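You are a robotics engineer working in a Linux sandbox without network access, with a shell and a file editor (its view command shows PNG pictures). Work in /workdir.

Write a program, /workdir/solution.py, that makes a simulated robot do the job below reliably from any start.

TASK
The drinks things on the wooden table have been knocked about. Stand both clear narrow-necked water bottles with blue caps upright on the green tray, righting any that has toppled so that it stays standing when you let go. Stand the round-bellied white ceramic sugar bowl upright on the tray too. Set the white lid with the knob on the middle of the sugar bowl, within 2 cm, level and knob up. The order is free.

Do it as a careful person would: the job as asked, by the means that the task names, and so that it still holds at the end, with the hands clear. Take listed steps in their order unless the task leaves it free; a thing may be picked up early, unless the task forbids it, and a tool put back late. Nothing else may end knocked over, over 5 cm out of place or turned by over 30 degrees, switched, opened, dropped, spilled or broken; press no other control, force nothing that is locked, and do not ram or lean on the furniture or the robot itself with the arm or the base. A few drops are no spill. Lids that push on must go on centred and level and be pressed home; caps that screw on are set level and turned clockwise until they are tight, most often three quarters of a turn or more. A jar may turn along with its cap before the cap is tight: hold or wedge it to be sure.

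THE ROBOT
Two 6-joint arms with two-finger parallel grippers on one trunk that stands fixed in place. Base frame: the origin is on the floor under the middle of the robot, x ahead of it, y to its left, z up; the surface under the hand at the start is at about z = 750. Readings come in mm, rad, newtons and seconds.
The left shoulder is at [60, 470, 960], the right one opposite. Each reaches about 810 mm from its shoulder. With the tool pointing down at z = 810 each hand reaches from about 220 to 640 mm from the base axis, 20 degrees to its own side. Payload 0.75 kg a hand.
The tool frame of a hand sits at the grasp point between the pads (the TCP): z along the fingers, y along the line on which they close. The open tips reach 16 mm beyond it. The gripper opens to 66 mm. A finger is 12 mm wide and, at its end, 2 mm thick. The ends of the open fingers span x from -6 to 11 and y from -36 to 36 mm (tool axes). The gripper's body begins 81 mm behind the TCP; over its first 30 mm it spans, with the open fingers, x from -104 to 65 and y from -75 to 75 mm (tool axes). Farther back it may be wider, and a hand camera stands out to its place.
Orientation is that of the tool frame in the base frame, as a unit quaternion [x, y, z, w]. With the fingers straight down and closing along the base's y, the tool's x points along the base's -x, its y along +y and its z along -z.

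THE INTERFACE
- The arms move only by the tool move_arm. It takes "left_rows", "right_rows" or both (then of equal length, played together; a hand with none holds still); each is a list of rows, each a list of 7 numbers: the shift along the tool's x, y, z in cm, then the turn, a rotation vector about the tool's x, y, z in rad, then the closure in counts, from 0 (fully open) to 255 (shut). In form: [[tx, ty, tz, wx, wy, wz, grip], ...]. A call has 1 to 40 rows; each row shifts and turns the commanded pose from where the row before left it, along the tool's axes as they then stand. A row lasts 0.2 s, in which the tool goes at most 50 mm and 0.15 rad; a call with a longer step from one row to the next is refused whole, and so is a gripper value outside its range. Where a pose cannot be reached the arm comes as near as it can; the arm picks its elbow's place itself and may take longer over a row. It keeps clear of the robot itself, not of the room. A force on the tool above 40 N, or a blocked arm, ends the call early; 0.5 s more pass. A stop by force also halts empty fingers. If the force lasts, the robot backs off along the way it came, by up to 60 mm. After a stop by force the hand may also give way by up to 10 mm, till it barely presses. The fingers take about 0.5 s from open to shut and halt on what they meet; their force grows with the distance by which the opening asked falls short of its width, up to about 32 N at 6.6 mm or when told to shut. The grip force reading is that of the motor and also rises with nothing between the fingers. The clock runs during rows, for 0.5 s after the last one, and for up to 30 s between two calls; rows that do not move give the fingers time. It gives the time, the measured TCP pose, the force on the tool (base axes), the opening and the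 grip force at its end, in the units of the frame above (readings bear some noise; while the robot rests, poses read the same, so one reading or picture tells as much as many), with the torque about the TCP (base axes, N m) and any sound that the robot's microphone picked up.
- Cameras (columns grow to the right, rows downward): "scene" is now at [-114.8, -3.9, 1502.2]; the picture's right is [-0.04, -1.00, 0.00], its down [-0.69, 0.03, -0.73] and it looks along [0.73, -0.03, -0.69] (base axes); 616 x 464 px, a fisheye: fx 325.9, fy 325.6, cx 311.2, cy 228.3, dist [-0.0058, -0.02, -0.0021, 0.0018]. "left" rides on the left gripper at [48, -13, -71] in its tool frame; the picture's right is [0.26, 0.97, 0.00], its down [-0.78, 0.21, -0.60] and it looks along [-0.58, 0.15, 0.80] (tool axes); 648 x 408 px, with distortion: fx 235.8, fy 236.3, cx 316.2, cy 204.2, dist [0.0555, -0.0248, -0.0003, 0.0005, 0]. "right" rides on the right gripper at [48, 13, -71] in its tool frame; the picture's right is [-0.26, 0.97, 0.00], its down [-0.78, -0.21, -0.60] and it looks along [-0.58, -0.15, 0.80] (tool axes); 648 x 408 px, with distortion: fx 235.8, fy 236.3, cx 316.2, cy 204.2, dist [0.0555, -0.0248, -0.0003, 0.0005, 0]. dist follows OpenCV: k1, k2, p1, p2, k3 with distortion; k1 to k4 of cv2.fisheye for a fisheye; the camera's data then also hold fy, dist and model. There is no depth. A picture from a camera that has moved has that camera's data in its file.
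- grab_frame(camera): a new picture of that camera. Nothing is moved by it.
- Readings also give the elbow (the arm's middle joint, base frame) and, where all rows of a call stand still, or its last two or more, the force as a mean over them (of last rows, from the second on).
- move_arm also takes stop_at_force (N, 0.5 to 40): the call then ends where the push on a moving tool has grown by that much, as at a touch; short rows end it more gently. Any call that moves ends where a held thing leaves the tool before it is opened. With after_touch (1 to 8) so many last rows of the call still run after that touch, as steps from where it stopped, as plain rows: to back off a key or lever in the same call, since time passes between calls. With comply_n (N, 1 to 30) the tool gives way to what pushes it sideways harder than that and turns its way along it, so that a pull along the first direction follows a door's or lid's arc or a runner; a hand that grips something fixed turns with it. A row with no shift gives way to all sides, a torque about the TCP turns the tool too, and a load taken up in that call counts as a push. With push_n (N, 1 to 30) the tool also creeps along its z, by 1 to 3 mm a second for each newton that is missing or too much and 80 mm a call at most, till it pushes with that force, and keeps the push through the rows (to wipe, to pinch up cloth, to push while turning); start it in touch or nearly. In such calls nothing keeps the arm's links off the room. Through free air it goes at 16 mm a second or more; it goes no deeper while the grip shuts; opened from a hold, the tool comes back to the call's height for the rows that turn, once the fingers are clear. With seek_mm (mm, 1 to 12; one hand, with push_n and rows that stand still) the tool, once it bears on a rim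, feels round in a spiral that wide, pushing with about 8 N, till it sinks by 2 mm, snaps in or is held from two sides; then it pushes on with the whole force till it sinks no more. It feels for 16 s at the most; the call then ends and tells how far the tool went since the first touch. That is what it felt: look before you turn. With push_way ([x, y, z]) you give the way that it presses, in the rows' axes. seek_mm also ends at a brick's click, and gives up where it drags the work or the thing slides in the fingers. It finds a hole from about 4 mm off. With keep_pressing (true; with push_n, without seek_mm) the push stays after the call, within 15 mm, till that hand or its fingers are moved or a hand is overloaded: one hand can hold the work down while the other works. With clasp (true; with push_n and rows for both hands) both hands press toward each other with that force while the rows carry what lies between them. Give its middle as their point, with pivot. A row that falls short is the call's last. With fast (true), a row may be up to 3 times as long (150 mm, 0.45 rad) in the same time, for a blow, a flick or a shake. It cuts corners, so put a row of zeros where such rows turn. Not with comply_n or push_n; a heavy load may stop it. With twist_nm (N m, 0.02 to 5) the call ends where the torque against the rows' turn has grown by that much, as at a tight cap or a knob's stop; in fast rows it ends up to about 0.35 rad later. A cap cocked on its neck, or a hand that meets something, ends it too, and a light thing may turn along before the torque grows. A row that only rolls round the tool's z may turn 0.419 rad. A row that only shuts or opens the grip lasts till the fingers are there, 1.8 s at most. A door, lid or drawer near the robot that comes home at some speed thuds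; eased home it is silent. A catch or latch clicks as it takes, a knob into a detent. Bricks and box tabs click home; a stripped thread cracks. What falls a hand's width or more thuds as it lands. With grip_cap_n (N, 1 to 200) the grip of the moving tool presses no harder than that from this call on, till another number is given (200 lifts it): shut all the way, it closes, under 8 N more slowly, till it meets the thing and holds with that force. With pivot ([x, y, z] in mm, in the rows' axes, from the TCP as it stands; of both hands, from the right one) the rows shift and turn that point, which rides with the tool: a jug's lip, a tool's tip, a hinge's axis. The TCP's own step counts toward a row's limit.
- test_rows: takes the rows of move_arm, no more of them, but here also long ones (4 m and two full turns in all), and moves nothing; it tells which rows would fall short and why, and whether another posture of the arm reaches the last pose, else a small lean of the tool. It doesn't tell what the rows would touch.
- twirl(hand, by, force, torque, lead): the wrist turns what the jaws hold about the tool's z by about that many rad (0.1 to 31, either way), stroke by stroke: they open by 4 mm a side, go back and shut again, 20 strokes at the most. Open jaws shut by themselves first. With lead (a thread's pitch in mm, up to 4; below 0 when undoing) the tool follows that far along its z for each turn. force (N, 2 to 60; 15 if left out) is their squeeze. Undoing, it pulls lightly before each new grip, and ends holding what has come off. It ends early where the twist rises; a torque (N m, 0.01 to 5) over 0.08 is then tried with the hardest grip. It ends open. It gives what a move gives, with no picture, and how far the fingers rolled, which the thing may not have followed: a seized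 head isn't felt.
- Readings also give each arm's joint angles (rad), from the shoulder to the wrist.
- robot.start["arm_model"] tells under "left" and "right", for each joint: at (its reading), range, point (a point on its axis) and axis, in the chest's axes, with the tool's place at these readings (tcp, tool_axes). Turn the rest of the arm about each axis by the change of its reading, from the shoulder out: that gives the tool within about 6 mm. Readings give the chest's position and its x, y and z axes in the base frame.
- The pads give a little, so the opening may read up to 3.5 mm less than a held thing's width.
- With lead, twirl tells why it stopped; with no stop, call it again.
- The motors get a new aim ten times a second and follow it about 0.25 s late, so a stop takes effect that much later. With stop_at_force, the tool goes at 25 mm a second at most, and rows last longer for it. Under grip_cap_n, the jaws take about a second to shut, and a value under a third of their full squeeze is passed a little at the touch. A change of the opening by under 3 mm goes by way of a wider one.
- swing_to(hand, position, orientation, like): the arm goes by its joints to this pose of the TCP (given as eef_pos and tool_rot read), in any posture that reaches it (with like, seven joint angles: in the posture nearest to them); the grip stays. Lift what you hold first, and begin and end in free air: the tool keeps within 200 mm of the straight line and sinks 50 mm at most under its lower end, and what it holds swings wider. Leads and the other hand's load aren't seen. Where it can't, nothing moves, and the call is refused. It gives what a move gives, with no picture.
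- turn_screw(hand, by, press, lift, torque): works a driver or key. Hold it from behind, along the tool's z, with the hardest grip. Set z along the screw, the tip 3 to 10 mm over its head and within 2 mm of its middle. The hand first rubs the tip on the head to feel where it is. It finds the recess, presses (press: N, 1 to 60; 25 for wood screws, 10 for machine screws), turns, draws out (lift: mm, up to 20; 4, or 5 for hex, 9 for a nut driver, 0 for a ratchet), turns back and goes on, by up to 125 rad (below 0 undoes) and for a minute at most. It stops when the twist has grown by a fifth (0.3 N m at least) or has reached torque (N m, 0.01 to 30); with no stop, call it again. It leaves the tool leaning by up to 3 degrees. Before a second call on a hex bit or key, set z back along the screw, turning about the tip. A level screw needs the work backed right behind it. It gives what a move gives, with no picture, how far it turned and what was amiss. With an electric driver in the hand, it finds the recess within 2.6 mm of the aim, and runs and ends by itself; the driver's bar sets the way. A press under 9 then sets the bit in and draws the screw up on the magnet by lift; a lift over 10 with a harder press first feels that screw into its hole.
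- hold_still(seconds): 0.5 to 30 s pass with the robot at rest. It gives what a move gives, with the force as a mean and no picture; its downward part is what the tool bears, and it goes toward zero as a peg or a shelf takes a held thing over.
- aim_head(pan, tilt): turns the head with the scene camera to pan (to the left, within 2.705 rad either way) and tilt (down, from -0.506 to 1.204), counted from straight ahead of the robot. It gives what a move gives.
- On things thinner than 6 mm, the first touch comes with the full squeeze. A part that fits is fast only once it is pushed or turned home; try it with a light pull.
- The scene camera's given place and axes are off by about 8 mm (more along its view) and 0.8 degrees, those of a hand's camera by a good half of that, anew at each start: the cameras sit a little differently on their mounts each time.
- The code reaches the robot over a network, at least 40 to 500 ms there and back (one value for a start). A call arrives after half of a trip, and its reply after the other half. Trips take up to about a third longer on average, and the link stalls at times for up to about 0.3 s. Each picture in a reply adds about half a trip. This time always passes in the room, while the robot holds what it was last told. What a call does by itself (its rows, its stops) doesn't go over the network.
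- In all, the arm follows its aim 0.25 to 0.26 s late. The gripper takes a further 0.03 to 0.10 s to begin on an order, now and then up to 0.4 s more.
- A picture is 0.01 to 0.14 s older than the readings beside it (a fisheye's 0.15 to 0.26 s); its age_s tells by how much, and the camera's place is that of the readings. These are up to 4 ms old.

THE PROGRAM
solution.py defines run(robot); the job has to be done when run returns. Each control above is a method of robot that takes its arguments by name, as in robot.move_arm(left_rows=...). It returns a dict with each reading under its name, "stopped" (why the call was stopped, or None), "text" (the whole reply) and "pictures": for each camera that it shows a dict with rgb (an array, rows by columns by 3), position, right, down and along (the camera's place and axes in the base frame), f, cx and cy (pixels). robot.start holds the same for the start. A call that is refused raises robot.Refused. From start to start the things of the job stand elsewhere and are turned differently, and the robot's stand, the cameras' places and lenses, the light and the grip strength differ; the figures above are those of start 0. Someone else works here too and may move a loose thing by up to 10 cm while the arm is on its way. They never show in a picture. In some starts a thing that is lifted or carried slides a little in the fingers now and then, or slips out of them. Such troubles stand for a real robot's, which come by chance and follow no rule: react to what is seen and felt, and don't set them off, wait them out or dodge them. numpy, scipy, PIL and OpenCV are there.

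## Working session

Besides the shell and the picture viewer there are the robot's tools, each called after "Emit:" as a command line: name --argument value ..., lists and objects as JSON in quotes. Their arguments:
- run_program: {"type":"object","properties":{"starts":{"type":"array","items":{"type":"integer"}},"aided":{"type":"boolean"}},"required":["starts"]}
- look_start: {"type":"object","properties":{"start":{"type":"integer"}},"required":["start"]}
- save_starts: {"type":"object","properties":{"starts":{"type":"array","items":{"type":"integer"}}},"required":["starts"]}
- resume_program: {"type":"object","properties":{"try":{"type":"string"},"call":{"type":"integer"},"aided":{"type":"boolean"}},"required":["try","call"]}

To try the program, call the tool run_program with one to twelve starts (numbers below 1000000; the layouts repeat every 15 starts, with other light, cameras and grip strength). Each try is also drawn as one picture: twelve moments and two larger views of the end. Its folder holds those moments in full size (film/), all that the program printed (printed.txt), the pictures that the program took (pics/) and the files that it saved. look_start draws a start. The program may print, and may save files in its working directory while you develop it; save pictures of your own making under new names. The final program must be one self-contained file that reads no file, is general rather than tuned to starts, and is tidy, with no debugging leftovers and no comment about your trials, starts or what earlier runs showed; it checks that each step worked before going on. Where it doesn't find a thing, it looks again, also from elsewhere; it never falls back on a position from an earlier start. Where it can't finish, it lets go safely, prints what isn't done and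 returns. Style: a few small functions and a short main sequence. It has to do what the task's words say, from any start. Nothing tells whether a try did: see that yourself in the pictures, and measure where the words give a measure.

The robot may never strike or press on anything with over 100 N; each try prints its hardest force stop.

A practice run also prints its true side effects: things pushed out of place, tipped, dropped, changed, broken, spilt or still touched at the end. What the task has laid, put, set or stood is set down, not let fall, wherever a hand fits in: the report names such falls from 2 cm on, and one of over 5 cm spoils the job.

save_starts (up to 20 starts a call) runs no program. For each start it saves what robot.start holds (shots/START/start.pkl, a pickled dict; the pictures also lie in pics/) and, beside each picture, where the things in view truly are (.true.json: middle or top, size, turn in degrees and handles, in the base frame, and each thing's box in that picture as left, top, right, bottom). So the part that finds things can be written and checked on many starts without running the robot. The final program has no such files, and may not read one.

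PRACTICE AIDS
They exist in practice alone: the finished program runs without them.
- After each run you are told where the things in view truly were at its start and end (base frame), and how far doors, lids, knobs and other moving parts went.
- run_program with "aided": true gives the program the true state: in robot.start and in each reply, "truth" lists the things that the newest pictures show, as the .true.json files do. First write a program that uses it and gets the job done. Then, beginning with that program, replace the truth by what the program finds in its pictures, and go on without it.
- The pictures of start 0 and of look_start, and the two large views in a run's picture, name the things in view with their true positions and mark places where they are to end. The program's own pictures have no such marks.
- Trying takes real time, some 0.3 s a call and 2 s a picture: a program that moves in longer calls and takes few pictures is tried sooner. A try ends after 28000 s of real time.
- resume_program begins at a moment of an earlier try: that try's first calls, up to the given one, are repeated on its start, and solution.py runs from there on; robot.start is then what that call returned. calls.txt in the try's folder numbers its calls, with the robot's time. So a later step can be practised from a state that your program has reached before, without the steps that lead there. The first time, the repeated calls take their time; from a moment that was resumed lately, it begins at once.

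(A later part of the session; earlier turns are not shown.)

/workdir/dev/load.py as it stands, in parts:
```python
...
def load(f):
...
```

```bash
cd /workdir; cat src/i_handle.py src/j_main.py dev/hook.py dev/mk.sh dev/load.py dev/pics.py dev/joints.py dev/t_plan.py
```

```text
# ---------------------------------------------------------------- handling

def sight(arm, thing, radius):
    found = find_near(arm.look(), thing, radius)
    print("  see", thing.kind, found and f"{found.at - thing.at} {found.score:.2f}", "err", arm.error.round(1))  #DBG
    if found is None:
        raise Trouble(f"the {thing.kind} is not where it was")
    return found


def pick(grasp, thing):
    """Home in on a thing by the hand's camera and take it; returns it in the tool's frame."""
    arm = grasp.arm
    arm.set_fingers(PINCHES[thing.kind].opening)
    arm.travel(backed(grasp.pose(thing), STANDOFF))
    for distance, radius in ((STANDOFF, 25), (40, 10), (0, 5)):
        arm.move(backed(grasp.pose(thing), distance), speed=15)
        arm.settle()
        thing = sight(arm, thing, radius)
    arm.move(grasp.pose(thing))
    arm.settle()
    arm.set_fingers(0)
    print("  gripped", arm.opening, "err", arm.error.round(1))  #DBG
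    check_hold(arm, thing)
    return grasp.held(thing)


def check_hold(arm, thing):
    least, most = PINCHES[thing.kind].widths
    if not least < arm.opening < most:
        raise Trouble(f"the {thing.kind} is not in the {arm.hand} hand")


def in_hand(arm, held):
    """The held thing as it lies in the fingers now."""
    check_hold(arm, held)
    view, thing = arm.look(), held.within(arm.tool)
    found = best([fit(view, shifted(thing, np.r_[UP * -drop, 0, 0, 0]), [4, 4, 4, 0.06, 0.06, 0.06], 5) for drop in (0, 6, 12)], 0.5)
    print("    in hand", arm.opening, arm.error.round(1), found and f"{found.at - thing.at} {57 * (found.axis - thing.axis)} {found.score:.2f}")  #DBG
    return found.within(np.linalg.inv(arm.tool)) if found else held


def carry(arm, held, goal, heights):
    path = low_path(arm, held, goal, heights)
    arm.move(path[0], speed=10)
    arm.settle(within=4)
    in_hand(arm, held)
    for piece in np.array_split(path[1:], 5):
        arm.follow(piece)
        in_hand(arm, held)


def set_down(arm, beyond):
    """Lower the hand till what it holds bears on something, and take the pressure off."""
    start, lags = arm.pose, [arm.error[2]]
    for drop in range(4, beyond, 4):
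        arm.follow(lifted(start, -drop)[None], learn=False)
        lags.append(arm.error[2])
        if len(lags) > 4 and lags[-1] - lags[-4] > 9:
            break
    print("    down", np.array(lags), "at", arm.reached[2] - start[2], arm.error)  #DBG
    arm.follow(arm.reached[None], learn=False)


def let_go(arm, opening):
    arm.set_fingers(max(arm.opening - 2, 0))
    arm.set_fingers(arm.opening + 12, rows=3)
    arm.set_fingers(opening)
    print("    released", arm.error)  #DBG
    arm.move(backed(lifted(arm.pose, 3), STANDOFF), speed=12)


def aim_lid(arm, held, scene, heights):
    """Bring the lid beside the bowl, where the camera sees both; returns the pose that seats it."""
    seat = upright_poses(arm.hand, held, scene.bowl.at + UP * LID_SEAT)
    beside = seat + [np.sign(arm.pose[0] - seat[0]) * 95 / seat[1], -20, 0, 0, 0]
    carry(arm, held, beside, heights)
    arm.move(lifted(beside, 25), speed=15)
    arm.settle(within=3)
    view = arm.look()
    lid = fit(view, held.within(arm.tool), [3, 3, 3, 0.08, 0.08, 0])
    view.hide(lid.body.reshape(-1, 3))
    bowl = find_near(view, scene.bowl, 25)
    print("  lid in hand", (lid.at - held.within(arm.tool).at).round(1), lid.axis * 57, round(lid.score, 2), "bowl", bowl and f"{bowl.at} {bowl.score:.2f}")  #DBG
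    if bowl is None:
        raise Trouble("the bowl is not where it was")
    seat = upright_poses(arm.hand, lid.within(np.linalg.inv(arm.tool)), bowl.at + UP * LID_SEAT)
    arm.move(lifted(seat, 22), speed=15)
    return seat


def move_thing(scene, thing, heights, grasp, place):
    arm = grasp.arm
    print(f"move {thing.kind} {arm.hand} pitch {grasp.pitch} side {grasp.side} to {place.round()}")  #DBG
    held = pick(grasp, thing)
    if thing.kind == "lid" and place[2] > TABLE + TRAY_RIM:
        pose = aim_lid(arm, held, scene, heights)
    else:
        pose = upright_poses(arm.hand, held, place)
        carry(arm, held, pose, heights)
    arm.move(lifted(pose, 14), speed=10)
    arm.settle()
    set_down(arm, 60)
    arm.look()  #DBG
    let_go(arm, PINCHES[thing.kind].opening)
    arm.look()  #DBG


def withdraw(arm):
    """Put down whatever the hand still holds, and park."""
    if arm.grip == 255:
        if arm.opening > 1:
            set_down(arm, 160)
        let_go(arm, min(arm.opening + 30, OPEN))
    arm.travel(PARKED)
    arm.set_fingers(OPEN)


# ---------------------------------------------------------------- the job

ROUNDS = 7


def undone(scene):
    """The things that are not in their places yet, in the order to take them in."""
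    things = [scene.bowl] if scene.bowl and not scene.on_tray(scene.bowl) else []
    if scene.bowl and scene.lid and distances(scene.lid.at, scene.bowl.at) > 20:
        things.append(scene.lid)
    return things + sorted((bottle for bottle in scene.bottles if not scene.on_tray(bottle)), key=lambda bottle: not bottle.upright)


def work(scene, arms):
    """Move the first thing that can be moved."""
    for thing in undone(scene):
        for heights in (scene.heights(thing, clutter) for clutter in CLUTTER):
            if (thing is not scene.lid or scene.on_tray(scene.bowl)) and (found := plan(scene, arms, thing, heights)):
                return move_thing(scene, thing, heights, *found)
    raise Trouble("nothing can be moved")


def run(robot):
    head, arms = Head(robot), [Arm(robot, "left"), Arm(robot, "right")]
    for arm in arms:
        arm.travel(PARKED)
    calibrate(head, arms)
    for _ in range(ROUNDS):
        scene = survey(head, arms)
        if not undone(scene):
            return
        try:
            work(scene, arms)
        except Trouble as trouble:
            print("Trouble:", trouble)
        for arm in arms:
            withdraw(arm)


_run = run
def run(robot):
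    import pickle, traceback
    np.set_printoptions(precision=1, suppress=True, linewidth=200)
    log = [robot.start]
    class Rec:
        start = robot.start; Refused = robot.Refused
        def __getattr__(s, name):
            def call(**kw):
                r = getattr(robot, name)(**kw); r['call'] = (name, kw); log.append(r); return r
            return call
    views = []
    init = View.__init__
    def spy(s, picture): init(s, picture); views.append(s)
    View.__init__ = spy
    import sys; real = sys.stdout; sys.stdout = open('out.txt', 'w')
    try: _run(Rec())
    except Exception: traceback.print_exc(file=sys.stdout)
    finally:
        sys.stdout.close(); sys.stdout = real
        T = open('out.txt').read().splitlines(); print('moves', [l.split()[1][:4] + l.split()[2][0] for l in T if l.startswith('move')], *[l[:90] for l in T if l[:1].isupper()], sep='|')
        V = [(v.picture, v.pose, v.layers['clear'] > .5) for v in views]
        pickle.dump((log, V), open('log.pkl', 'wb'))
#!/bin/bash
cd /workdir; cat src/[a-z]_*.py > dev/main.py
if [ "$1" = final ]; then grep -v '#DBG' dev/main.py > solution.py; else cat dev/main.py dev/hook.py > solution.py; fi
import sys,pickle,glob,time,warnings; sys.path.insert(0,'/workdir/dev'); warnings.simplefilter('ignore')
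from main import *
from mont import mont
np.set_printoptions(precision=1,suppress=True,linewidth=200)
class Fake:
    def grab_frame(s,camera): return s.next
def load(f):
    log=pickle.load(open(f,'rb'));rb=Fake();rb.start=log[0]
    arms={h:Arm(rb,h) for h in SHOULDERS};shots=[]
    for r in log[1:]:
        if 'left_eef_pos' in r:
            for a in arms.values(): a.note(r)
        for h in r['pictures']:
            if h=='scene': ov=View(r['pictures'][h]);truth=r['truth']
            else: rb.next=r;shots.append((arms[h],arms[h].angles,arms[h].snap()))
    for a in arms.values():
        S=[s for s in shots if s[0] is a]
        a.mount=find_mount([s[2] for s in S],np.linalg.inv(chain(a.hand,S[0][1]))@S[0][2].pose)
        for _,q,v in S: a.place_view(v,q)
    things=[find_tray(ov),*find_china(ov),*find_bottles(ov)]
    adjust(ov,things,shots)
    return ov,shots,arms,truth
def logview(run):
    log,V=pickle.load(open(f'/workdir/runs/{run}/log.pkl','rb'))
    P=[p for r in log[1:] for p in r['pictures'].values()]
    def view(n):
        pic,pose,clear=[v for v in V if v[0] is P[n]][0];v=View(pic);v.pose=pose;v.layers['clear']=clear.astype(np.float32);return v
    return log,view
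def draw(v,things,scale=1,reach=None):
    im=v.picture['rgb'][...,::-1].copy();im[...,2][v.layers['clear']==0]+=40;im=cv2.resize(im,None,fx=scale,fy=scale)
    for t in things:
        for p in v.project(apply(t.pose,outline(v,SHAPES[t.kind],t.pose)[0])): cv2.circle(im,tuple(((p+.5)*scale-.5).round().astype(int)),1,(0,0,255),-1)
        if reach:
            for p in trace_thing(v,t,reach).pixels: cv2.circle(im,tuple(((p+.5)*scale-.5).round().astype(int)),1,(0,255,0),-1)
    return im
import sys,pickle,cv2,numpy as np; sys.path.insert(0,'/workdir/dev')
from mont import mont
log,V=pickle.load(open(f'/workdir/runs/{sys.argv[1]}/log.pkl','rb'))
P=[(i,k,p) for i,r in enumerate(log) if i for k,p in r['pictures'].items()]
if len(sys.argv)==2: print(' '.join(f'{n}:{k[0]}{i}' for n,(i,k,p) in enumerate(P)))
else:
    idx=eval('np.r_['+sys.argv[2]+']')
    mont([P[n][2]['rgb'][...,::-1] for n in idx],'/workdir/v/a.png',int(sys.argv[3]) if len(sys.argv)>3 else 3,float(sys.argv[4]) if len(sys.argv)>4 else .8,[f'{n}:{P[n][0]}' for n in idx])
import sys,pickle; sys.path.insert(0,'/workdir/dev')
from main import *
from scipy.optimize import least_squares
np.set_printoptions(precision=2,suppress=True,linewidth=200)
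log,V=pickle.load(open(f'/workdir/runs/{sys.argv[1]}/log.pkl','rb'))
h=sys.argv[2];a,b=int(sys.argv[3]),int(sys.argv[4]);m=-1 if h=='left' else 1
Q=lambda r:np.delete(r[h+'_joint angles'],2)*[m,1,1,m,1,m]
T=chain(h,Q(log[0]));pq=Q(log[0]);pc=pq
for i,r in enumerate(log[1:],1):
    rows=r['call'][1].get(h+'_rows')
    if not rows: continue
    for w in rows: T=T@nudge(np.r_[np.array(w[:3])*10,w[3:6]])
    q=Q(r)
    def f(x):
        D=np.linalg.inv(T)@chain(h,x);return np.r_[D[:3,3],300*Rotation.from_matrix(D[:3,:3]).as_rotvec()]
    c=least_squares(f,q).x
    if a<=i<=b: print(i,len(rows),'dcmd',np.degrees(c-pc)[[0,1,2,4]],'dq',np.degrees(q-pq)[[0,1,2,4]],'q-c',np.degrees(q-c),'F',np.round(r[h+'_wrist_force']),r[h+'_opening'])
    pq,pc=q,c
from load import *
ims=[]
for f in sorted(glob.glob('runs/005*/log.pkl')):
    if 'start4' in f or 'start12' in f: continue
    ov,shots,arms,truth=load(f);t0=time.time()
    sc=Scene(ov,np.any([bare_wood(v) for _,_,v in shots],0))
    for _,_,v in shots[4:]+shots[:4]:
        if sc.missing: sc.add(v)
    A=list(arms.values());print(f,sc.missing,[b.at for b in sc.bottles])
    im=cv2.applyColorMap(np.clip(sc.heights(None,120)*2,0,255).astype(np.uint8),cv2.COLORMAP_JET);im=cv2.resize(im,None,fx=2,fy=2,interpolation=0)
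    for k in range(6):
        U=undone(sc)
        if not U: break
        for t,c in [(t,c) for t in U for c in CLUTTER]:
            p=plan(sc,A,t,sc.heights(t,c)) if t is not sc.lid or sc.on_tray(sc.bowl) else None
            if p: break
        else: print('stuck');break
        g,place=p;g.arm.pose=g.pose(t);held=g.held(t);goal=upright_poses(g.arm.hand,held,place)
        print('  ',t.kind,c,g.arm.hand,g.pitch,g.side,place,end='')
        path=low_path(g.arm,held,goal,sc.heights(t,c))
        for i,j in zip(*cells(chain(g.arm.hand,joints(path))[:,:3,3])): cv2.circle(im,(2*int(j),2*int(i)),2,(255,255,255),-1)
        t.pose=held.within(chain(g.arm.hand,joints(goal))).pose
    ims.append(im[::-1,::-1]);print(time.time()-t0)
mont(ims,'v/a.png',3,1)
```

```bash
cd /workdir; ls runs; cat runs/007*/out.txt; ls runs/007*; ls shots | head -30
```

```text
002_start0
003_start0
004_start0
004_start15
004_start30
005_start1
005_start10
005_start11
005_start12
005_start3
005_start4
005_start6
005_start9
006_start0
007_start0
calib [[-1.6, -0.5, 1.5, 3.6, -3.3, 4.1], [1.0, -0.9, 1.4, -0.1, -3.4, 1.8]] [96, 97, 98, 98, 100, 95, 98]
survey tray[702, 208, 750]0.82 bowl[412, 273, 750]0.93 lid[354, 97, 750]0.95 bottle[316, -264, 959]0.98 bottle[346, -153, 782]0.89
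move bowl left pitch 0.52 side 1 to [620. 320. 754.]
  see bowl [-2.2  3.7 -1.9] 0.89 err [-0.5  1.  -0.5]
  see bowl [ 0.5 -0.2  0.2] 0.79 err [ 0.6 -0.4 -1. ]
  see bowl None err [ 0.6 -0.5  0.8]
Trouble: the bowl is not where it was
survey tray[702, 208, 750]0.83 bowl[412, 273, 750]0.93 lid[354, 97, 750]0.95 bottle[316, -264, 959]0.98 bottle[346, -153, 782]0.90
move bowl left pitch 0.52 side 1 to [620. 320. 754.]
  see bowl [-2.7  4.3 -2. ] 0.89 err [ 0.7 -0.4 -2.9]
  see bowl [ 0.8 -0.9  0.9] 0.79 err [0.6 0.9 0.1]
  see bowl None err [-0.5  0.7 -0.9]
Trouble: the bowl is not where it was
survey tray[702, 208, 750]0.82 bowl[412, 273, 750]0.93 lid[354, 97, 750]0.95 bottle[316, -264, 959]0.98 bottle[346, -153, 782]0.90
move bowl left pitch 0.52 side 1 to [620. 320. 754.]
  see bowl [-2.4  3.7 -1.6] 0.89 err [-0.2 -0.3 -0.8]
  see bowl [ 0.1  0.2 -0.1] 0.79 err [-0.2  0.1 -0.3]
  see bowl None err [ 1.3 -0.3  0.5]
Trouble: the bowl is not where it was
survey tray[703, 208, 750]0.82 bowl[412, 273, 750]0.93 lid[354, 97, 750]0.95 bottle[316, -264, 959]0.98 bottle[346, -153, 782]0.91
move bowl left pitch 0.52 side 1 to [620. 320. 754.]
  see bowl [-2.   4.1 -1.7] 0.90 err [ 0.6 -0.2 -0. ]
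  see bowl [ 0.2 -0.9  0.6] 0.78 err [ 0.7 -1.1 -1. ]
  see bowl None err [-0.1  0.4 -0.5]
Trouble: the bowl is not where it was
survey tray[702, 208, 750]0.82 bowl[412, 273, 750]0.93 lid[354, 97, 750]0.95 bottle[316, -264, 959]0.98 bottle[346, -153, 782]0.90
move bowl left pitch 0.52 side 1 to [620. 320. 754.]
  see bowl [-2.6  3.8 -1.6] 0.89 err [-0.5 -0.2 -0.9]
  see bowl [ 0.4 -0.2 -0.2] 0.82 err [ 0.6 -1.3 -0.5]
  see bowl [ 0.7 -0.6  0.3] 0.58 err [-0.3 -0.7 -0.9]
  gripped 5.3 err [ 0.7 -0.2 -0.8]
  path: lift 22.0 length 217.0 cost 43.0
    in hand 5.3 [-0.2 -0.6 -0.3] None
    in hand 5.3 [-1.3 -3.4 -2.1] None
    in hand 5.3 [1.5 1.3 0.9] None
    in hand 5.3 [ 0.1 -3.1 -3.5] None
    in hand 5.3 [-1.3  1.1  0.9] None
    in hand 5.3 [ 1.3 -1.8 -1.4] None
    down [ 0.7 -2.7 -4.  -5.  -0.9  2.9  7. ] at -17.024369350320967 [-0.3  1.3  7. ]
    released [-2.6 -1.3 -3.1]
survey tray[702, 210, 750]0.79 bowl[625, 322, 750]0.87 lid[354, 97, 750]0.95 bottle[316, -264, 959]0.98 bottle[346, -153, 782]0.90
move lid left pitch 0.49 side 0 to [625. 322. 808.]
  see lid [-3.9  4.1 -0.2] 0.99 err [-0.8  1.   0.2]
  see lid [ 0.3 -0.1  0.1] 0.96 err [-0.4 -0.9 -0.4]
  see lid [ 0.6 -0.3  0.3] 0.86 err [ 0.5  1.  -0.7]
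  gripped 18.4 err [-0.1  0.2 -1. ]
  path: lift 22.0 length 267.0 cost 43.0
    in hand 18.4 [ 1.8 -0.6  0.6] [0.  0.3 1.4] [-0.7  0.6 -0. ] 0.91
    in hand 18.4 [-3.1 -1.8 -0.2] [-0.   0.3  1.5] [-0.8  0.6 -0. ] 0.91
    in hand 18.4 [-0.7  1.2  0.2] [-0.1  0.3  1.5] [-0.9  0.5 -0. ] 0.91
    in hand 18.4 [ 0.7 -2.6 -0. ] [-0.1  0.2  1.4] [-0.8  0.5 -0. ] 0.91
    in hand 18.4 [-0.3  1.6  3.2] [-0.2  0.2  1.3] [-0.7  0.3 -0. ] 0.91
    in hand 18.3 [-2.1  0.2  0.5] [ 0.1 -0.  -2.5] [-1.2  0.6 -0. ] 0.91
  lid in hand [ 0.   0.  -2.6] [-0.4  0.5 57. ] 0.8 bowl [618.3 320.1 751. ] 0.86
    down [ 0.2 -1.  -0.2 -0.6  2.9  7.6 11.5] at -12.455094743314476 [-0.7  4.3 11.5]
    released [ 0.2  0.3 -2. ]
survey tray[702, 208, 750]0.80 bowl[629, 322, 750]0.79 lid[629, 322, 808]0.00 bottle[316, -264, 959]0.98 bottle[346, -153, 782]0.90
move bottle left pitch 1.55 side 0 to [700. 190. 754.]
  see bottle [-4.8  7.5 -1.6] 0.86 err [ 0.1 -0.  -1.3]
  see bottle [ 1.4 -4.3  1.5] 0.80 err [ 0.6 -0.1 -3.4]
  see bottle [ 0.5 -1.7  0.5] 0.80 err [-1.1  0.4  0.2]
  gripped 28.9 err [-1.   0.3 -1.2]
  path: lift 64.0 length 627.0 cost 148.0
    in hand 28.9 [-0.2  0.6 -4.7] [-0.   0.   0.8] [-0.1  1.8 -0. ] 0.91
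Trouble: the left arm stopped short: stopped in row 3 (left hand): the force on the tool passed its limit at 40 N (the readings are from after the stop); the commanded pose is now the measured one
    down [ 0.   3.4  7.7 10.6 14.3] at -1.698622803245712 [-2.5  1.5 14.3]
    released [-0.8  1.7  3.4]
calls.txt
film
film.png
log.pkl
out.txt
pics
printed.txt
solution.py
0
1
10
11
12
13
14
15
16
17
18
19
2
3
4
5
6
7
8
9
```

```bash
cd /workdir; cat > dev/layouts.py <<'E'
import json,glob,numpy as np
for s in range(15):
    f=sorted(glob.glob(f'shots/{s}/pics/*scene*.true.json'))[0]
    T=json.load(open(f))
    if s==0: print(json.dumps(T)[:2500])
E
python dev/layouts.py
```

```text
{"time_s": 0.0, "things": [{"name": "water bottle", "centre": [340.0, -50.0, 782.0], "size": [64.0, 64.0, 213.0], "yaw": 1.0, "tilt": 90, "foot_top_z": [740.0, 824.0], "box": [284, 292, 362, 320]}, {"name": "canteen tray", "top": [702.0, 209.0, 754.0], "size": [370.0, 260.0], "yaw": 96.0}, {"name": "water bottle", "centre": [314.0, -265.0, 856.0], "size": [64.0, 64.0, 213.0], "yaw": 145.0, "tilt": 0, "foot_top_z": [750.0, 963.0], "box": [391, 267, 428, 325]}, {"name": "sugar bowl", "centre": [409.0, 275.0, 782.0], "size": [89.0, 89.0, 65.0], "yaw": -71.0, "tilt": 0, "foot_top_z": [750.0, 815.0], "box": [194, 270, 225, 302]}, {"name": "sugar bowl lid", "centre": [351.0, 98.0, 768.0], "size": [78.0, 78.0, 36.0], "yaw": -90.0, "tilt": 0, "foot_top_z": [750.0, 786.0], "handles": [[351.0, 98.0, 782.0]], "box": [256, 296, 284, 321]}, {"name": "lid", "centre": [314.0, -265.0, 960.0], "size": [32.0, 32.0, 13.0], "yaw": 145.0, "tilt": 0, "foot_top_z": [953.0, 966.0], "box": [414, 260, 428, 274]}, {"name": "lid", "centre": [343.0, -153.0, 782.0], "size": [32.0, 32.0, 13.0], "yaw": 1.0, "tilt": 90, "foot_top_z":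 [761.0, 803.0], "box": [361, 296, 367, 309]}, {"name": "cup lid", "centre": [478.0, -190.0, 765.0], "size": [94.0, 93.0, 19.0], "yaw": -68.0, "tilt": 0, "foot_top_z": [755.0, 774.0], "box": [353, 255, 383, 281]}, {"name": "cup lid", "centre": [478.0, -190.0, 759.0], "size": [94.0, 93.0, 19.0], "yaw": 75.0, "tilt": 0, "foot_top_z": [750.0, 769.0], "box": [353, 257, 383, 281]}, {"name": "cup lid", "centre": [481.0, -252.0, 782.0], "size": [94.0, 93.0, 19.0], "yaw": -161.0, "tilt": 4, "foot_top_z": [768.0, 795.0], "box": [373, 251, 403, 277]}, {"name": "cup lid", "centre": [567.0, -216.0, 771.0], "size": [94.0, 93.0, 19.0], "yaw": -166.0, "tilt": 15, "foot_top_z": [745.0, 797.0], "box": [360, 233, 386, 259]}, {"name": "cup lid", "centre": [478.0, -285.0, 759.0], "size": [94.0, 93.0, 19.0], "yaw": 123.0, "tilt": 0, "foot_top_z": [750.0, 769.0], "box": [382, 256, 412, 279]}, {"name": "cup lid", "centre": [609.0, -133.0, 765.0], "size": [94.0, 93.0, 19.0], "yaw": -143.0, "tilt": 0, "foot_top_z": [755.0, 774.0]}, {"name": "cup lid", "centre": [609.0, -133.0, 759.0], "size": [94.0, 93.0, 19.0], "yaw": 141.0, "tilt": 0, "foot_top_z": [750.0, 769.0]}, {"name": "paper cup", "centre": [270.0, 540.0, 805.0], "size": [83.0, 81.0, 110.0], "yaw": -110.0, "tilt": 0, "foot_top_z": [750.0, 860.0], "box": [92, 294, 133, 341]}, {"name": "cup lid", "centre": [582.0, -274.0, 799.0]
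```

View /workdir/runs/007_start0/film.png

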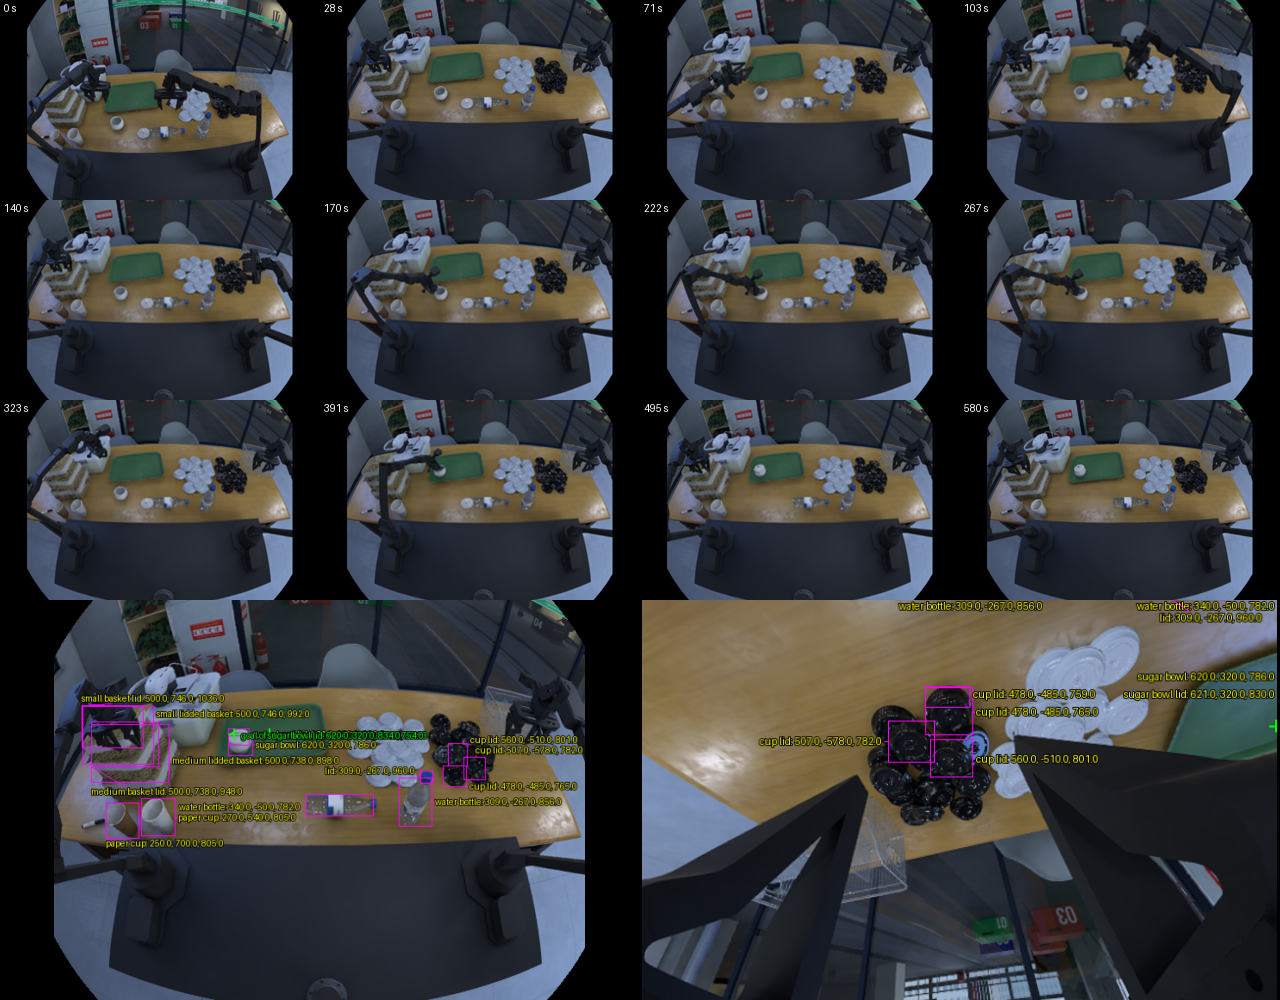

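```bash
cd /workdir; cat > dev/layouts.py <<'E'
import json,glob,numpy as np
for s in range(15):
    f=sorted(glob.glob(f'shots/{s}/pics/*scene*.true.json'))[0]
    T=json.load(open(f))['things'];o=[]
    for t in T:
        if t['name']=='water bottle': o.append(f"bot{t['centre'][:2]} tilt{t['tilt']} y{t['yaw']}")
        if t['name']=='canteen tray':
            c=np.array(t['top'][:2]);a=np.radians(t['yaw']);R=np.array([[np.cos(a),-np.sin(a)],[np.sin(a),np.cos(a)]])
            P=c+np.array([[x,y] for x in np.linspace(-145,145,30) for y in np.linspace(-90,90,19)])@R.T
            o.append(f"tray{t['top'][:2]} y{t['yaw']} nearR {np.hypot(*(P-[60,-470]).T).min():.0f} nearL {np.hypot(*(P-[60,470]).T).min():.0f}")
        if t['name']=='sugar bowl': o.append(f"bowl{t['centre'][:2]}")
        if t['name']=='sugar bowl lid': o.append(f"lid{t['centre'][:2]}")
    print(s,*sorted(o),sep=' | ')
E
python dev/layouts.py | sed 's/\.0//g'; python dev/joints.py 007_start0 left 195 260 | tail -32
```

```text
0 | bot[314, -265] tilt0 y145 | bot[340, -50] tilt90 y1 | bowl[409, 275] | lid[351, 98] | tray[702, 209] y96 nearR 773 nearL 552
1 | bot[281, -176] tilt0 y42 | bot[340, -50] tilt90 y1 | bowl[308, 323] | lid[351, 98] | tray[582, 230] y90 nearR 703 nearL 442
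2 | bot[284, -326] tilt0 y179 | bot[340, -100] tilt90 y1 | bowl[353, 312] | lid[351, 48] | tray[656, 150] y97 nearR 701 nearL 524
3 | bot[241, -334] tilt0 y-161 | bot[340, -100] tilt90 y1 | bowl[280, 215] | lid[351, 48] | tray[679, 165] y14 nearR 716 nearL 522
4 | bot[235, -287] tilt0 y144 | bot[340, 0] tilt90 y1 | bowl[316, 372] | lid[351, 148] | tray[576, 266] y-88 nearR 729 nearL 426
5 | bot[331, -347] tilt0 y-164 | bot[340, -100] tilt90 y1 | bowl[276, 264] | lid[351, 48] | tray[608, 179] y-86 nearR 684 nearL 473
6 | bot[230, -199] tilt0 y146 | bot[340, -50] tilt90 y1 | bowl[382, 380] | lid[351, 98] | tray[648, 127] y-2 nearR 675 nearL 511
7 | bot[270, -234] tilt0 y84 | bot[390, -50] tilt90 y1 | bowl[320, 309] | lid[401, 98] | tray[674, 204] y90 nearR 745 nearL 538
8 | bot[264, -202] tilt0 y-99 | bot[390, 0] tilt90 y1 | bowl[312, 398] | lid[401, 148] | tray[708, 190] y4 nearR 757 nearL 536
9 | bot[272, -43] tilt0 y-72 | bot[340, 0] tilt90 y1 | bowl[274, 359] | lid[351, 148] | tray[678, 219] y-173 nearR 758 nearL 497
218 9 dcmd [ 7.45  1.33 -2.58  1.05] dq [ 7.39  1.43 -2.81  1.32] q-c [-0.17 -0.14  0.08  0.7  -0.14 -0.46] F [-11.   8.   2.] 18.4
220 11 dcmd [ 5.54 -2.75 -4.97  5.56] dq [ 5.79 -0.8  -4.35  5.33] q-c [ 0.08  1.81  0.69 -0.1  -0.37  0.49] F [ -2.  -2. -11.] 18.4
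222 10 dcmd [ 4.    6.55 -8.28  3.51] dq [ 3.9   4.18 -8.19  3.27] q-c [-0.02 -0.55  0.78 -0.1  -0.62  0.43] F [-14.   7.   2.] 18.4
224 9 dcmd [ 4.    4.72 -8.26  4.31] dq [ 3.84  4.7  -8.42  4.41] q-c [-0.18 -0.57  0.61 -0.27 -0.52  0.43] F [-17.   6.   2.] 18.3
226 6 dcmd [ 0.22 -6.98 -2.03  6.65] dq [ 0.17 -4.3  -2.18  6.99] q-c [-0.23  2.11  0.47  0.42 -0.18 -0.37] F [ 1. -1. -9.] 18.3
228 13 dcmd [ 8.97  5.41 -5.67  3.49] dq [ 9.28  3.09 -5.84  3.44] q-c [ 0.09 -0.2   0.29 -0.38 -0.24  0.48] F [-17.   5.   0.] 18.3
229 2 dcmd [-0.45  0.32  1.5  -1.78] dq [-0.17  0.11  1.03 -1.43] q-c [ 0.36 -0.41 -0.18 -0.27  0.11  0.08] F [ 3. -0.  6.] 18.3
230 2 dcmd [-0.    0.56 -0.16 -0.57] dq [-0.11  0.52  0.17 -0.69] q-c [ 0.25 -0.45  0.16 -0.5  -0.01  0.4 ] F [-2.  1.  5.] 18.3
231 2 dcmd [ 0.    0.35  0.21 -0.56] dq [ 0.    0.29  0.23 -0.69] q-c [ 0.25 -0.52  0.18 -0.5  -0.13  0.52] F [2. 1. 5.] 18.3
232 2 dcmd [ 0.    0.36  0.2  -0.56] dq [ 0.    0.52  0.   -0.52] q-c [ 0.25 -0.36 -0.02 -0.56 -0.08  0.52] F [3. 0. 6.] 18.3
233 2 dcmd [ 0.    0.37  0.19 -0.56] dq [ 0.    0.06  0.06 -0.29] q-c [ 0.25 -0.67 -0.15 -0.5   0.18  0.34] F [-8.  3.  6.] 18.3
234 2 dcmd [ 0.    0.37  0.18 -0.55] dq [-0.11  0.    0.   -0.4 ] q-c [ 0.14 -1.05 -0.33 -0.38  0.33  0.23] F [ 1.  1. 10.] 18.3
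235 2 dcmd [ 0.21  0.38  0.17 -0.55] dq [ 0.11  0.11  0.   -0.69] q-c [ 0.04 -1.31 -0.49 -0.5   0.19  0.4 ] F [-4.  1. 13.] 18.3
236 2 dcmd [-0.07 -0.9  -0.32 -0.26] dq [ 0.    0.11  0.   -0.11] q-c [ 0.1  -0.29 -0.18 -0.5   0.34  0.32] F [-8.  2.  6.] 18.3
238 1 dcmd [ 0.  0.  0. -0.] dq [ 0.    0.    0.   -0.23] q-c [ 0.1  -0.29 -0.18 -0.27  0.11  0.32] F [0. 0. 6.] 19.0
239 3 dcmd [-0. -0.  0.  0.] dq [ 0.    0.11  0.   -0.17] q-c [ 0.1  -0.18 -0.18 -0.5  -0.06  0.43] F [ 1. -0.  4.] 30.6
240 1 dcmd [-0. -0.  0. -0.] dq [0.   0.   0.   0.29] q-c [ 0.1  -0.18 -0.18 -0.38  0.22  0.43] F [-12.   3.   2.] 49.8
241 12 dcmd [  0.   -16.68   6.98   7.81] dq [  0.11 -14.73   6.93   7.28] q-c [ 0.22  1.77 -0.22 -0.27 -0.31  0.26] F [12. -4. -4.] 49.8
243 17 dcmd [ -0.21  -0.82 -27.08  29.94] dq [ -0.23  -3.38 -25.73  29.45] q-c [ 0.2  -0.79  1.13 -0.1  -0.81  0.14] F [-19.   5. -11.] 49.8
244 40 dcmd [ 15.19 -48.43  41.78  22.49] dq [ 15.41 -47.5   41.14  22.46] q-c [ 0.42  0.15  0.48 -0.5  -0.84  0.93] F [10. -2.  6.] 49.8
245 1 dcmd [ 0. -0.  0. -0.] dq [0.   0.   0.   0.23] q-c [ 0.42  0.15  0.48 -0.5  -0.61  0.82] F [ 9. -0.  4.] 49.8
246 1 dcmd [-0. -0. -0.  0.] dq [0. 0. 0. 0.] q-c [ 0.42  0.15  0.48 -0.5  -0.61  0.53] F [9. 1. 7.] 65.5
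250 1 dcmd [ 0. -0.  0.  0.] dq [ 0.   -0.11  0.06  0.06] q-c [ 0.42  0.03  0.54 -0.5  -0.55  0.53] F [6. 0. 2.] 65.5
251 40 dcmd [-41.7   26.74  -3.15 -69.09] dq [-42.17  26.07  -2.69 -68.7 ] q-c [-0.05 -0.64  1.    1.11 -0.16 -0.63] F [-9. 10. -4.] 65.5
252 38 dcmd [-29.14  33.48 -24.38 -40.94] dq [-29.05  33.92 -24.81 -40.16] q-c [ 0.05 -0.2   0.57 -0.78  0.62  1.55] F [-6. 18.  0.] 65.5
253 13 dcmd [  0.    11.62   7.52 -19.09] dq [  0.11  11.8    6.53 -19.42] q-c [ 0.16 -0.01 -0.42  0.65  0.28  0.19] F [-0. -4.  5.] 65.5
254 2 dcmd [ 0.23 -0.83  0.9   0.  ] dq [ 0.11  0.    0.92 -0.11] q-c [ 0.05  0.81 -0.41  0.3   0.17  0.7 ] F [ 4. -8.  2.] 65.5
256 10 dcmd [ -0.21   8.03 -15.24   8.11] dq [ -0.11   7.28 -14.61   8.02] q-c [0.15 0.06 0.22 0.13 0.08 0.73] F [-7. 20.  4.] 65.5
257 2 dcmd [ 0.   -0.    0.99 -1.26] dq [ 0.    0.11 -0.11 -0.11] q-c [ 0.15  0.17 -0.89  0.3   1.22  0.62] F [-2.  4.  6.] 65.5
258 2 dcmd [-0.   -0.83  0.47 -0.77] dq [ 0.    0.    0.92 -1.66] q-c [ 0.15  1.   -0.44  0.25  0.33  0.73] F [  5. -10.   1.] 65.5
259 2 dcmd [ 0.   -0.19 -1.11  1.14] dq [ 0.    0.   -0.29  0.86] q-c [0.15 1.19 0.38 0.02 0.05 1.02] F [-3. 12. -3.] 65.5
260 2 dcmd [-0.   -0.19  0.   -0.  ] dq [0.   0.   0.   0.23] q-c [ 0.15  1.38  0.38 -0.27  0.27  1.19] F [-1.  4. -3.] 65.5Traceback (most recent call last):
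  File "/workdir/dev/layouts.py", line 8, in <module>
    c=np.array(t['top'][:2]);a=np.radians(t['yaw']);R=np.array([[np.cos(a),-np.sin(a)],[np.sin(a),np.cos(a)]])
               ~^^^^^^^
KeyError: 'top'
```

```bash
cd /workdir; sed -i "s/t\['top'\]/t.get('top',t.get('centre'))/g" dev/layouts.py; python dev/layouts.py | sed 's/\.0//g' | tail -5; python dev/joints.py 007_start0 left 260 300 | tail -32
```

```text
10 | bot[318, -188] tilt0 y-96 | bot[343, -49] tilt90 y2 | bowl[315, 279] | lid[351, 98] | tray[664, 148] y-7 nearR 707 nearL 518 | tray[664, 148] y-7 nearR 707 nearL 518
11 | bot[366, -139] tilt0 y165 | bot[416, -50] tilt90 y-170 | bowl[300, 385] | lid[401, 100] | tray[714, 215] y-176 nearR 780 nearL 533
12 | bot[305, -133] tilt0 y-105 | bot[347, -49] tilt90 y3 | bowl[274, 417] | lid[351, 98] | tray[660, 206] y-105 nearR 734 nearL 558
13 | bot[300, -200] tilt0 y179 | bot[340, 0] tilt90 y1 | bowl[282, 337] | lid[351, 148] | tray[591, 245] y-89 nearR 721 nearL 446
14 | bot[298, -360] tilt0 y-89 | bot[340, -100] tilt90 y1 | bowl[303, 251] | lid[351, 48] | tray[691, 201] y-1 nearR 758 nearL 519
260 2 dcmd [-0.   -0.19  0.   -0.  ] dq [0.   0.   0.   0.23] q-c [ 0.15  1.38  0.38 -0.27  0.27  1.19] F [-1.  4. -3.] 65.5
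261 2 dcmd [-0.13 -0.19 -0.    0.  ] dq [-0.11  0.   -0.11  0.  ] q-c [ 0.16  1.56  0.26 -0.56  0.27  1.53] F [-3.  7. -4.] 65.5
263 13 dcmd [ -0.01  11.17 -20.21  10.25] dq [ -0.06   9.91 -20.51  10.08] q-c [ 0.11  0.31 -0.03  0.13  0.11  0.66] F [-11.  28.   3.] 65.5
265 2 dcmd [-0.01  0.34 -0.79  0.57] dq [ 0.    0.4  -0.92  0.4 ] q-c [ 0.12  0.37 -0.16 -0.67 -0.06  1.53] F [-10.  28.   3.] 65.5
266 1 dcmd [-0. -0.  0. -0.] dq [ 0.06  0.11 -0.06  0.23] q-c [ 0.17  0.49 -0.21  0.82  0.17  0.44] F [-11.  26.   3.] 28.9
267 3 dcmd [ 0.   -2.57 -0.19  1.51] dq [ 0.11 -0.23 -0.23  1.09] q-c [ 0.29  2.83 -0.25  0.93 -0.25  0.27] F [ 13. -28.  -8.] 28.9
268 2 dcmd [-0.   -1.15  0.41 -0.  ] dq [-0.11 -0.57  0.8   0.4 ] q-c [0.17 3.4  0.15 0.13 0.15 0.96] F [ 14. -31. -12.] 28.9
269 2 dcmd [-0.   -0.69 -0.19  0.  ] dq [ 0.   -0.11  0.11  0.  ] q-c [ 0.17  3.98  0.45 -0.9   0.15  1.93] F [ 13. -29. -14.] 28.9
270 2 dcmd [ 0.   -0.58 -0.7  -0.  ] dq [ 0.    0.   -0.8   0.69] q-c [0.17 4.55 0.36 0.42 0.83 0.27] F [  3.  -6. -14.] 28.9
271 2 dcmd [-0.   -0.58 -0.   -0.25] dq [-0.06 -0.11 -0.11  0.  ] q-c [ 0.12  5.02  0.24 -0.27  1.09  0.96] F [  8. -18. -18.] 28.9
272 2 dcmd [ 0.   -0.46  0.31 -0.76] dq [ 0.    0.   -0.11 -0.4 ] q-c [ 0.12  5.48 -0.18 -0.78  1.44  1.76] F [  5. -12. -17.] 28.9
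274 27 dcmd [  9.65 -22.56  29.59  -7.36] dq [ 0.06  0.    1.09 -0.29] q-c [ -9.48  28.04 -28.68   0.25   8.51   0.72] F [-10.  29.  -1.] 28.9
275 2 dcmd [-0.2   0.7   0.08 -0.83] dq [-0.17  0.4  -0.57  0.  ] q-c [ -9.44  27.74 -29.33  -0.98   9.34   2.32] F [-9. 26.  2.] 28.9
276 2 dcmd [-0.01  0.47  0.61 -0.48] dq [ 0.    0.23 -0.11 -0.69] q-c [ -9.43  27.5  -30.06  -1.26   9.13   2.62] F [-3. 10.  4.] 29.1
277 2 dcmd [-0.01  0.38  0.15 -0.53] dq [ 0.    0.17  0.11 -0.63] q-c [ -9.43  27.29 -30.09  -0.87   9.03   2.23] F [0. 0. 5.] 29.1
278 2 dcmd [-0.01  0.39  0.13 -0.52] dq [-0.11  0.23 -0.11 -0.52] q-c [ -9.53  27.14 -30.34  -0.87   9.03   2.36] F [-9. 23.  6.] 29.1
279 2 dcmd [-0.2  -0.64 -0.76 -0.09] dq [ 0.    0.29 -0.69  0.34] q-c [ -9.33  28.06 -30.26   0.15   9.47   1.12] F [-4. 15.  2.] 29.1
280 1 dcmd [ 0. -0.  0.  0.] dq [ 0.    0.11  0.   -0.11] q-c [ -9.33  28.18 -30.26  -0.59   9.35   1.64] F [-5. 16.  2.] 29.6
281 3 dcmd [-0.  0.  0. -0.] dq [-0.06  0.   -0.29 -0.23] q-c [ -9.39  28.18 -30.55  -0.08   9.12   0.84] F [-9. 20.  2.] 41.1
282 1 dcmd [ 0.  0. -0.  0.] dq [ 0.    0.    0.   -0.17] q-c [ -9.39  28.18 -30.55  -0.77   8.95   1.87] F [-5. 10.  3.] 59.0
283 23 dcmd [ -0.13 -15.89  25.55 -10.87] dq [  0.   -18.51  37.01 -17.88] q-c [ -9.26  25.56 -19.08   1.47   1.94  -0.32] F [  8. -21.  -7.] 59.0
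284 13 dcmd [  0.63 -11.84 -11.6   22.68] dq [  0.29 -12.83  -6.02  17.99] q-c [ -9.6   24.57 -13.5    3.18  -2.75  -2.43] F [  1.   0. -10.] 59.0
285 40 dcmd [ 46.14 -27.8   12.57  56.86] dq [ 31.8  -35.58  25.67  45.09] q-c [-23.95  16.78  -0.4   17.34 -14.52 -16.27] F [ 12. -10.   2.] 59.0
286 40 dcmd [ 64.05  -2.39 -13.02  66.94] dq [ 44.4  -22.57   1.2   65.32] q-c [-43.6   -3.41  13.82   9.8  -16.14 -27.38] F [ 6. -0. -1.] 59.0
287 1 dcmd [ 0. -0.  0. -0.] dq [ 0.   -0.11  0.    0.  ] q-c [-43.6   -3.52  13.82   9.8  -16.14 -27.5 ] F [ 7. -1.  1.] 59.0
288 1 dcmd [-0.  0.  0.  0.] dq [ 0.06 -0.11  0.    0.17] q-c [-43.54  -3.64  13.82   9.8  -15.97 -27.5 ] F [ 4. -1. -2.] 66.1
```

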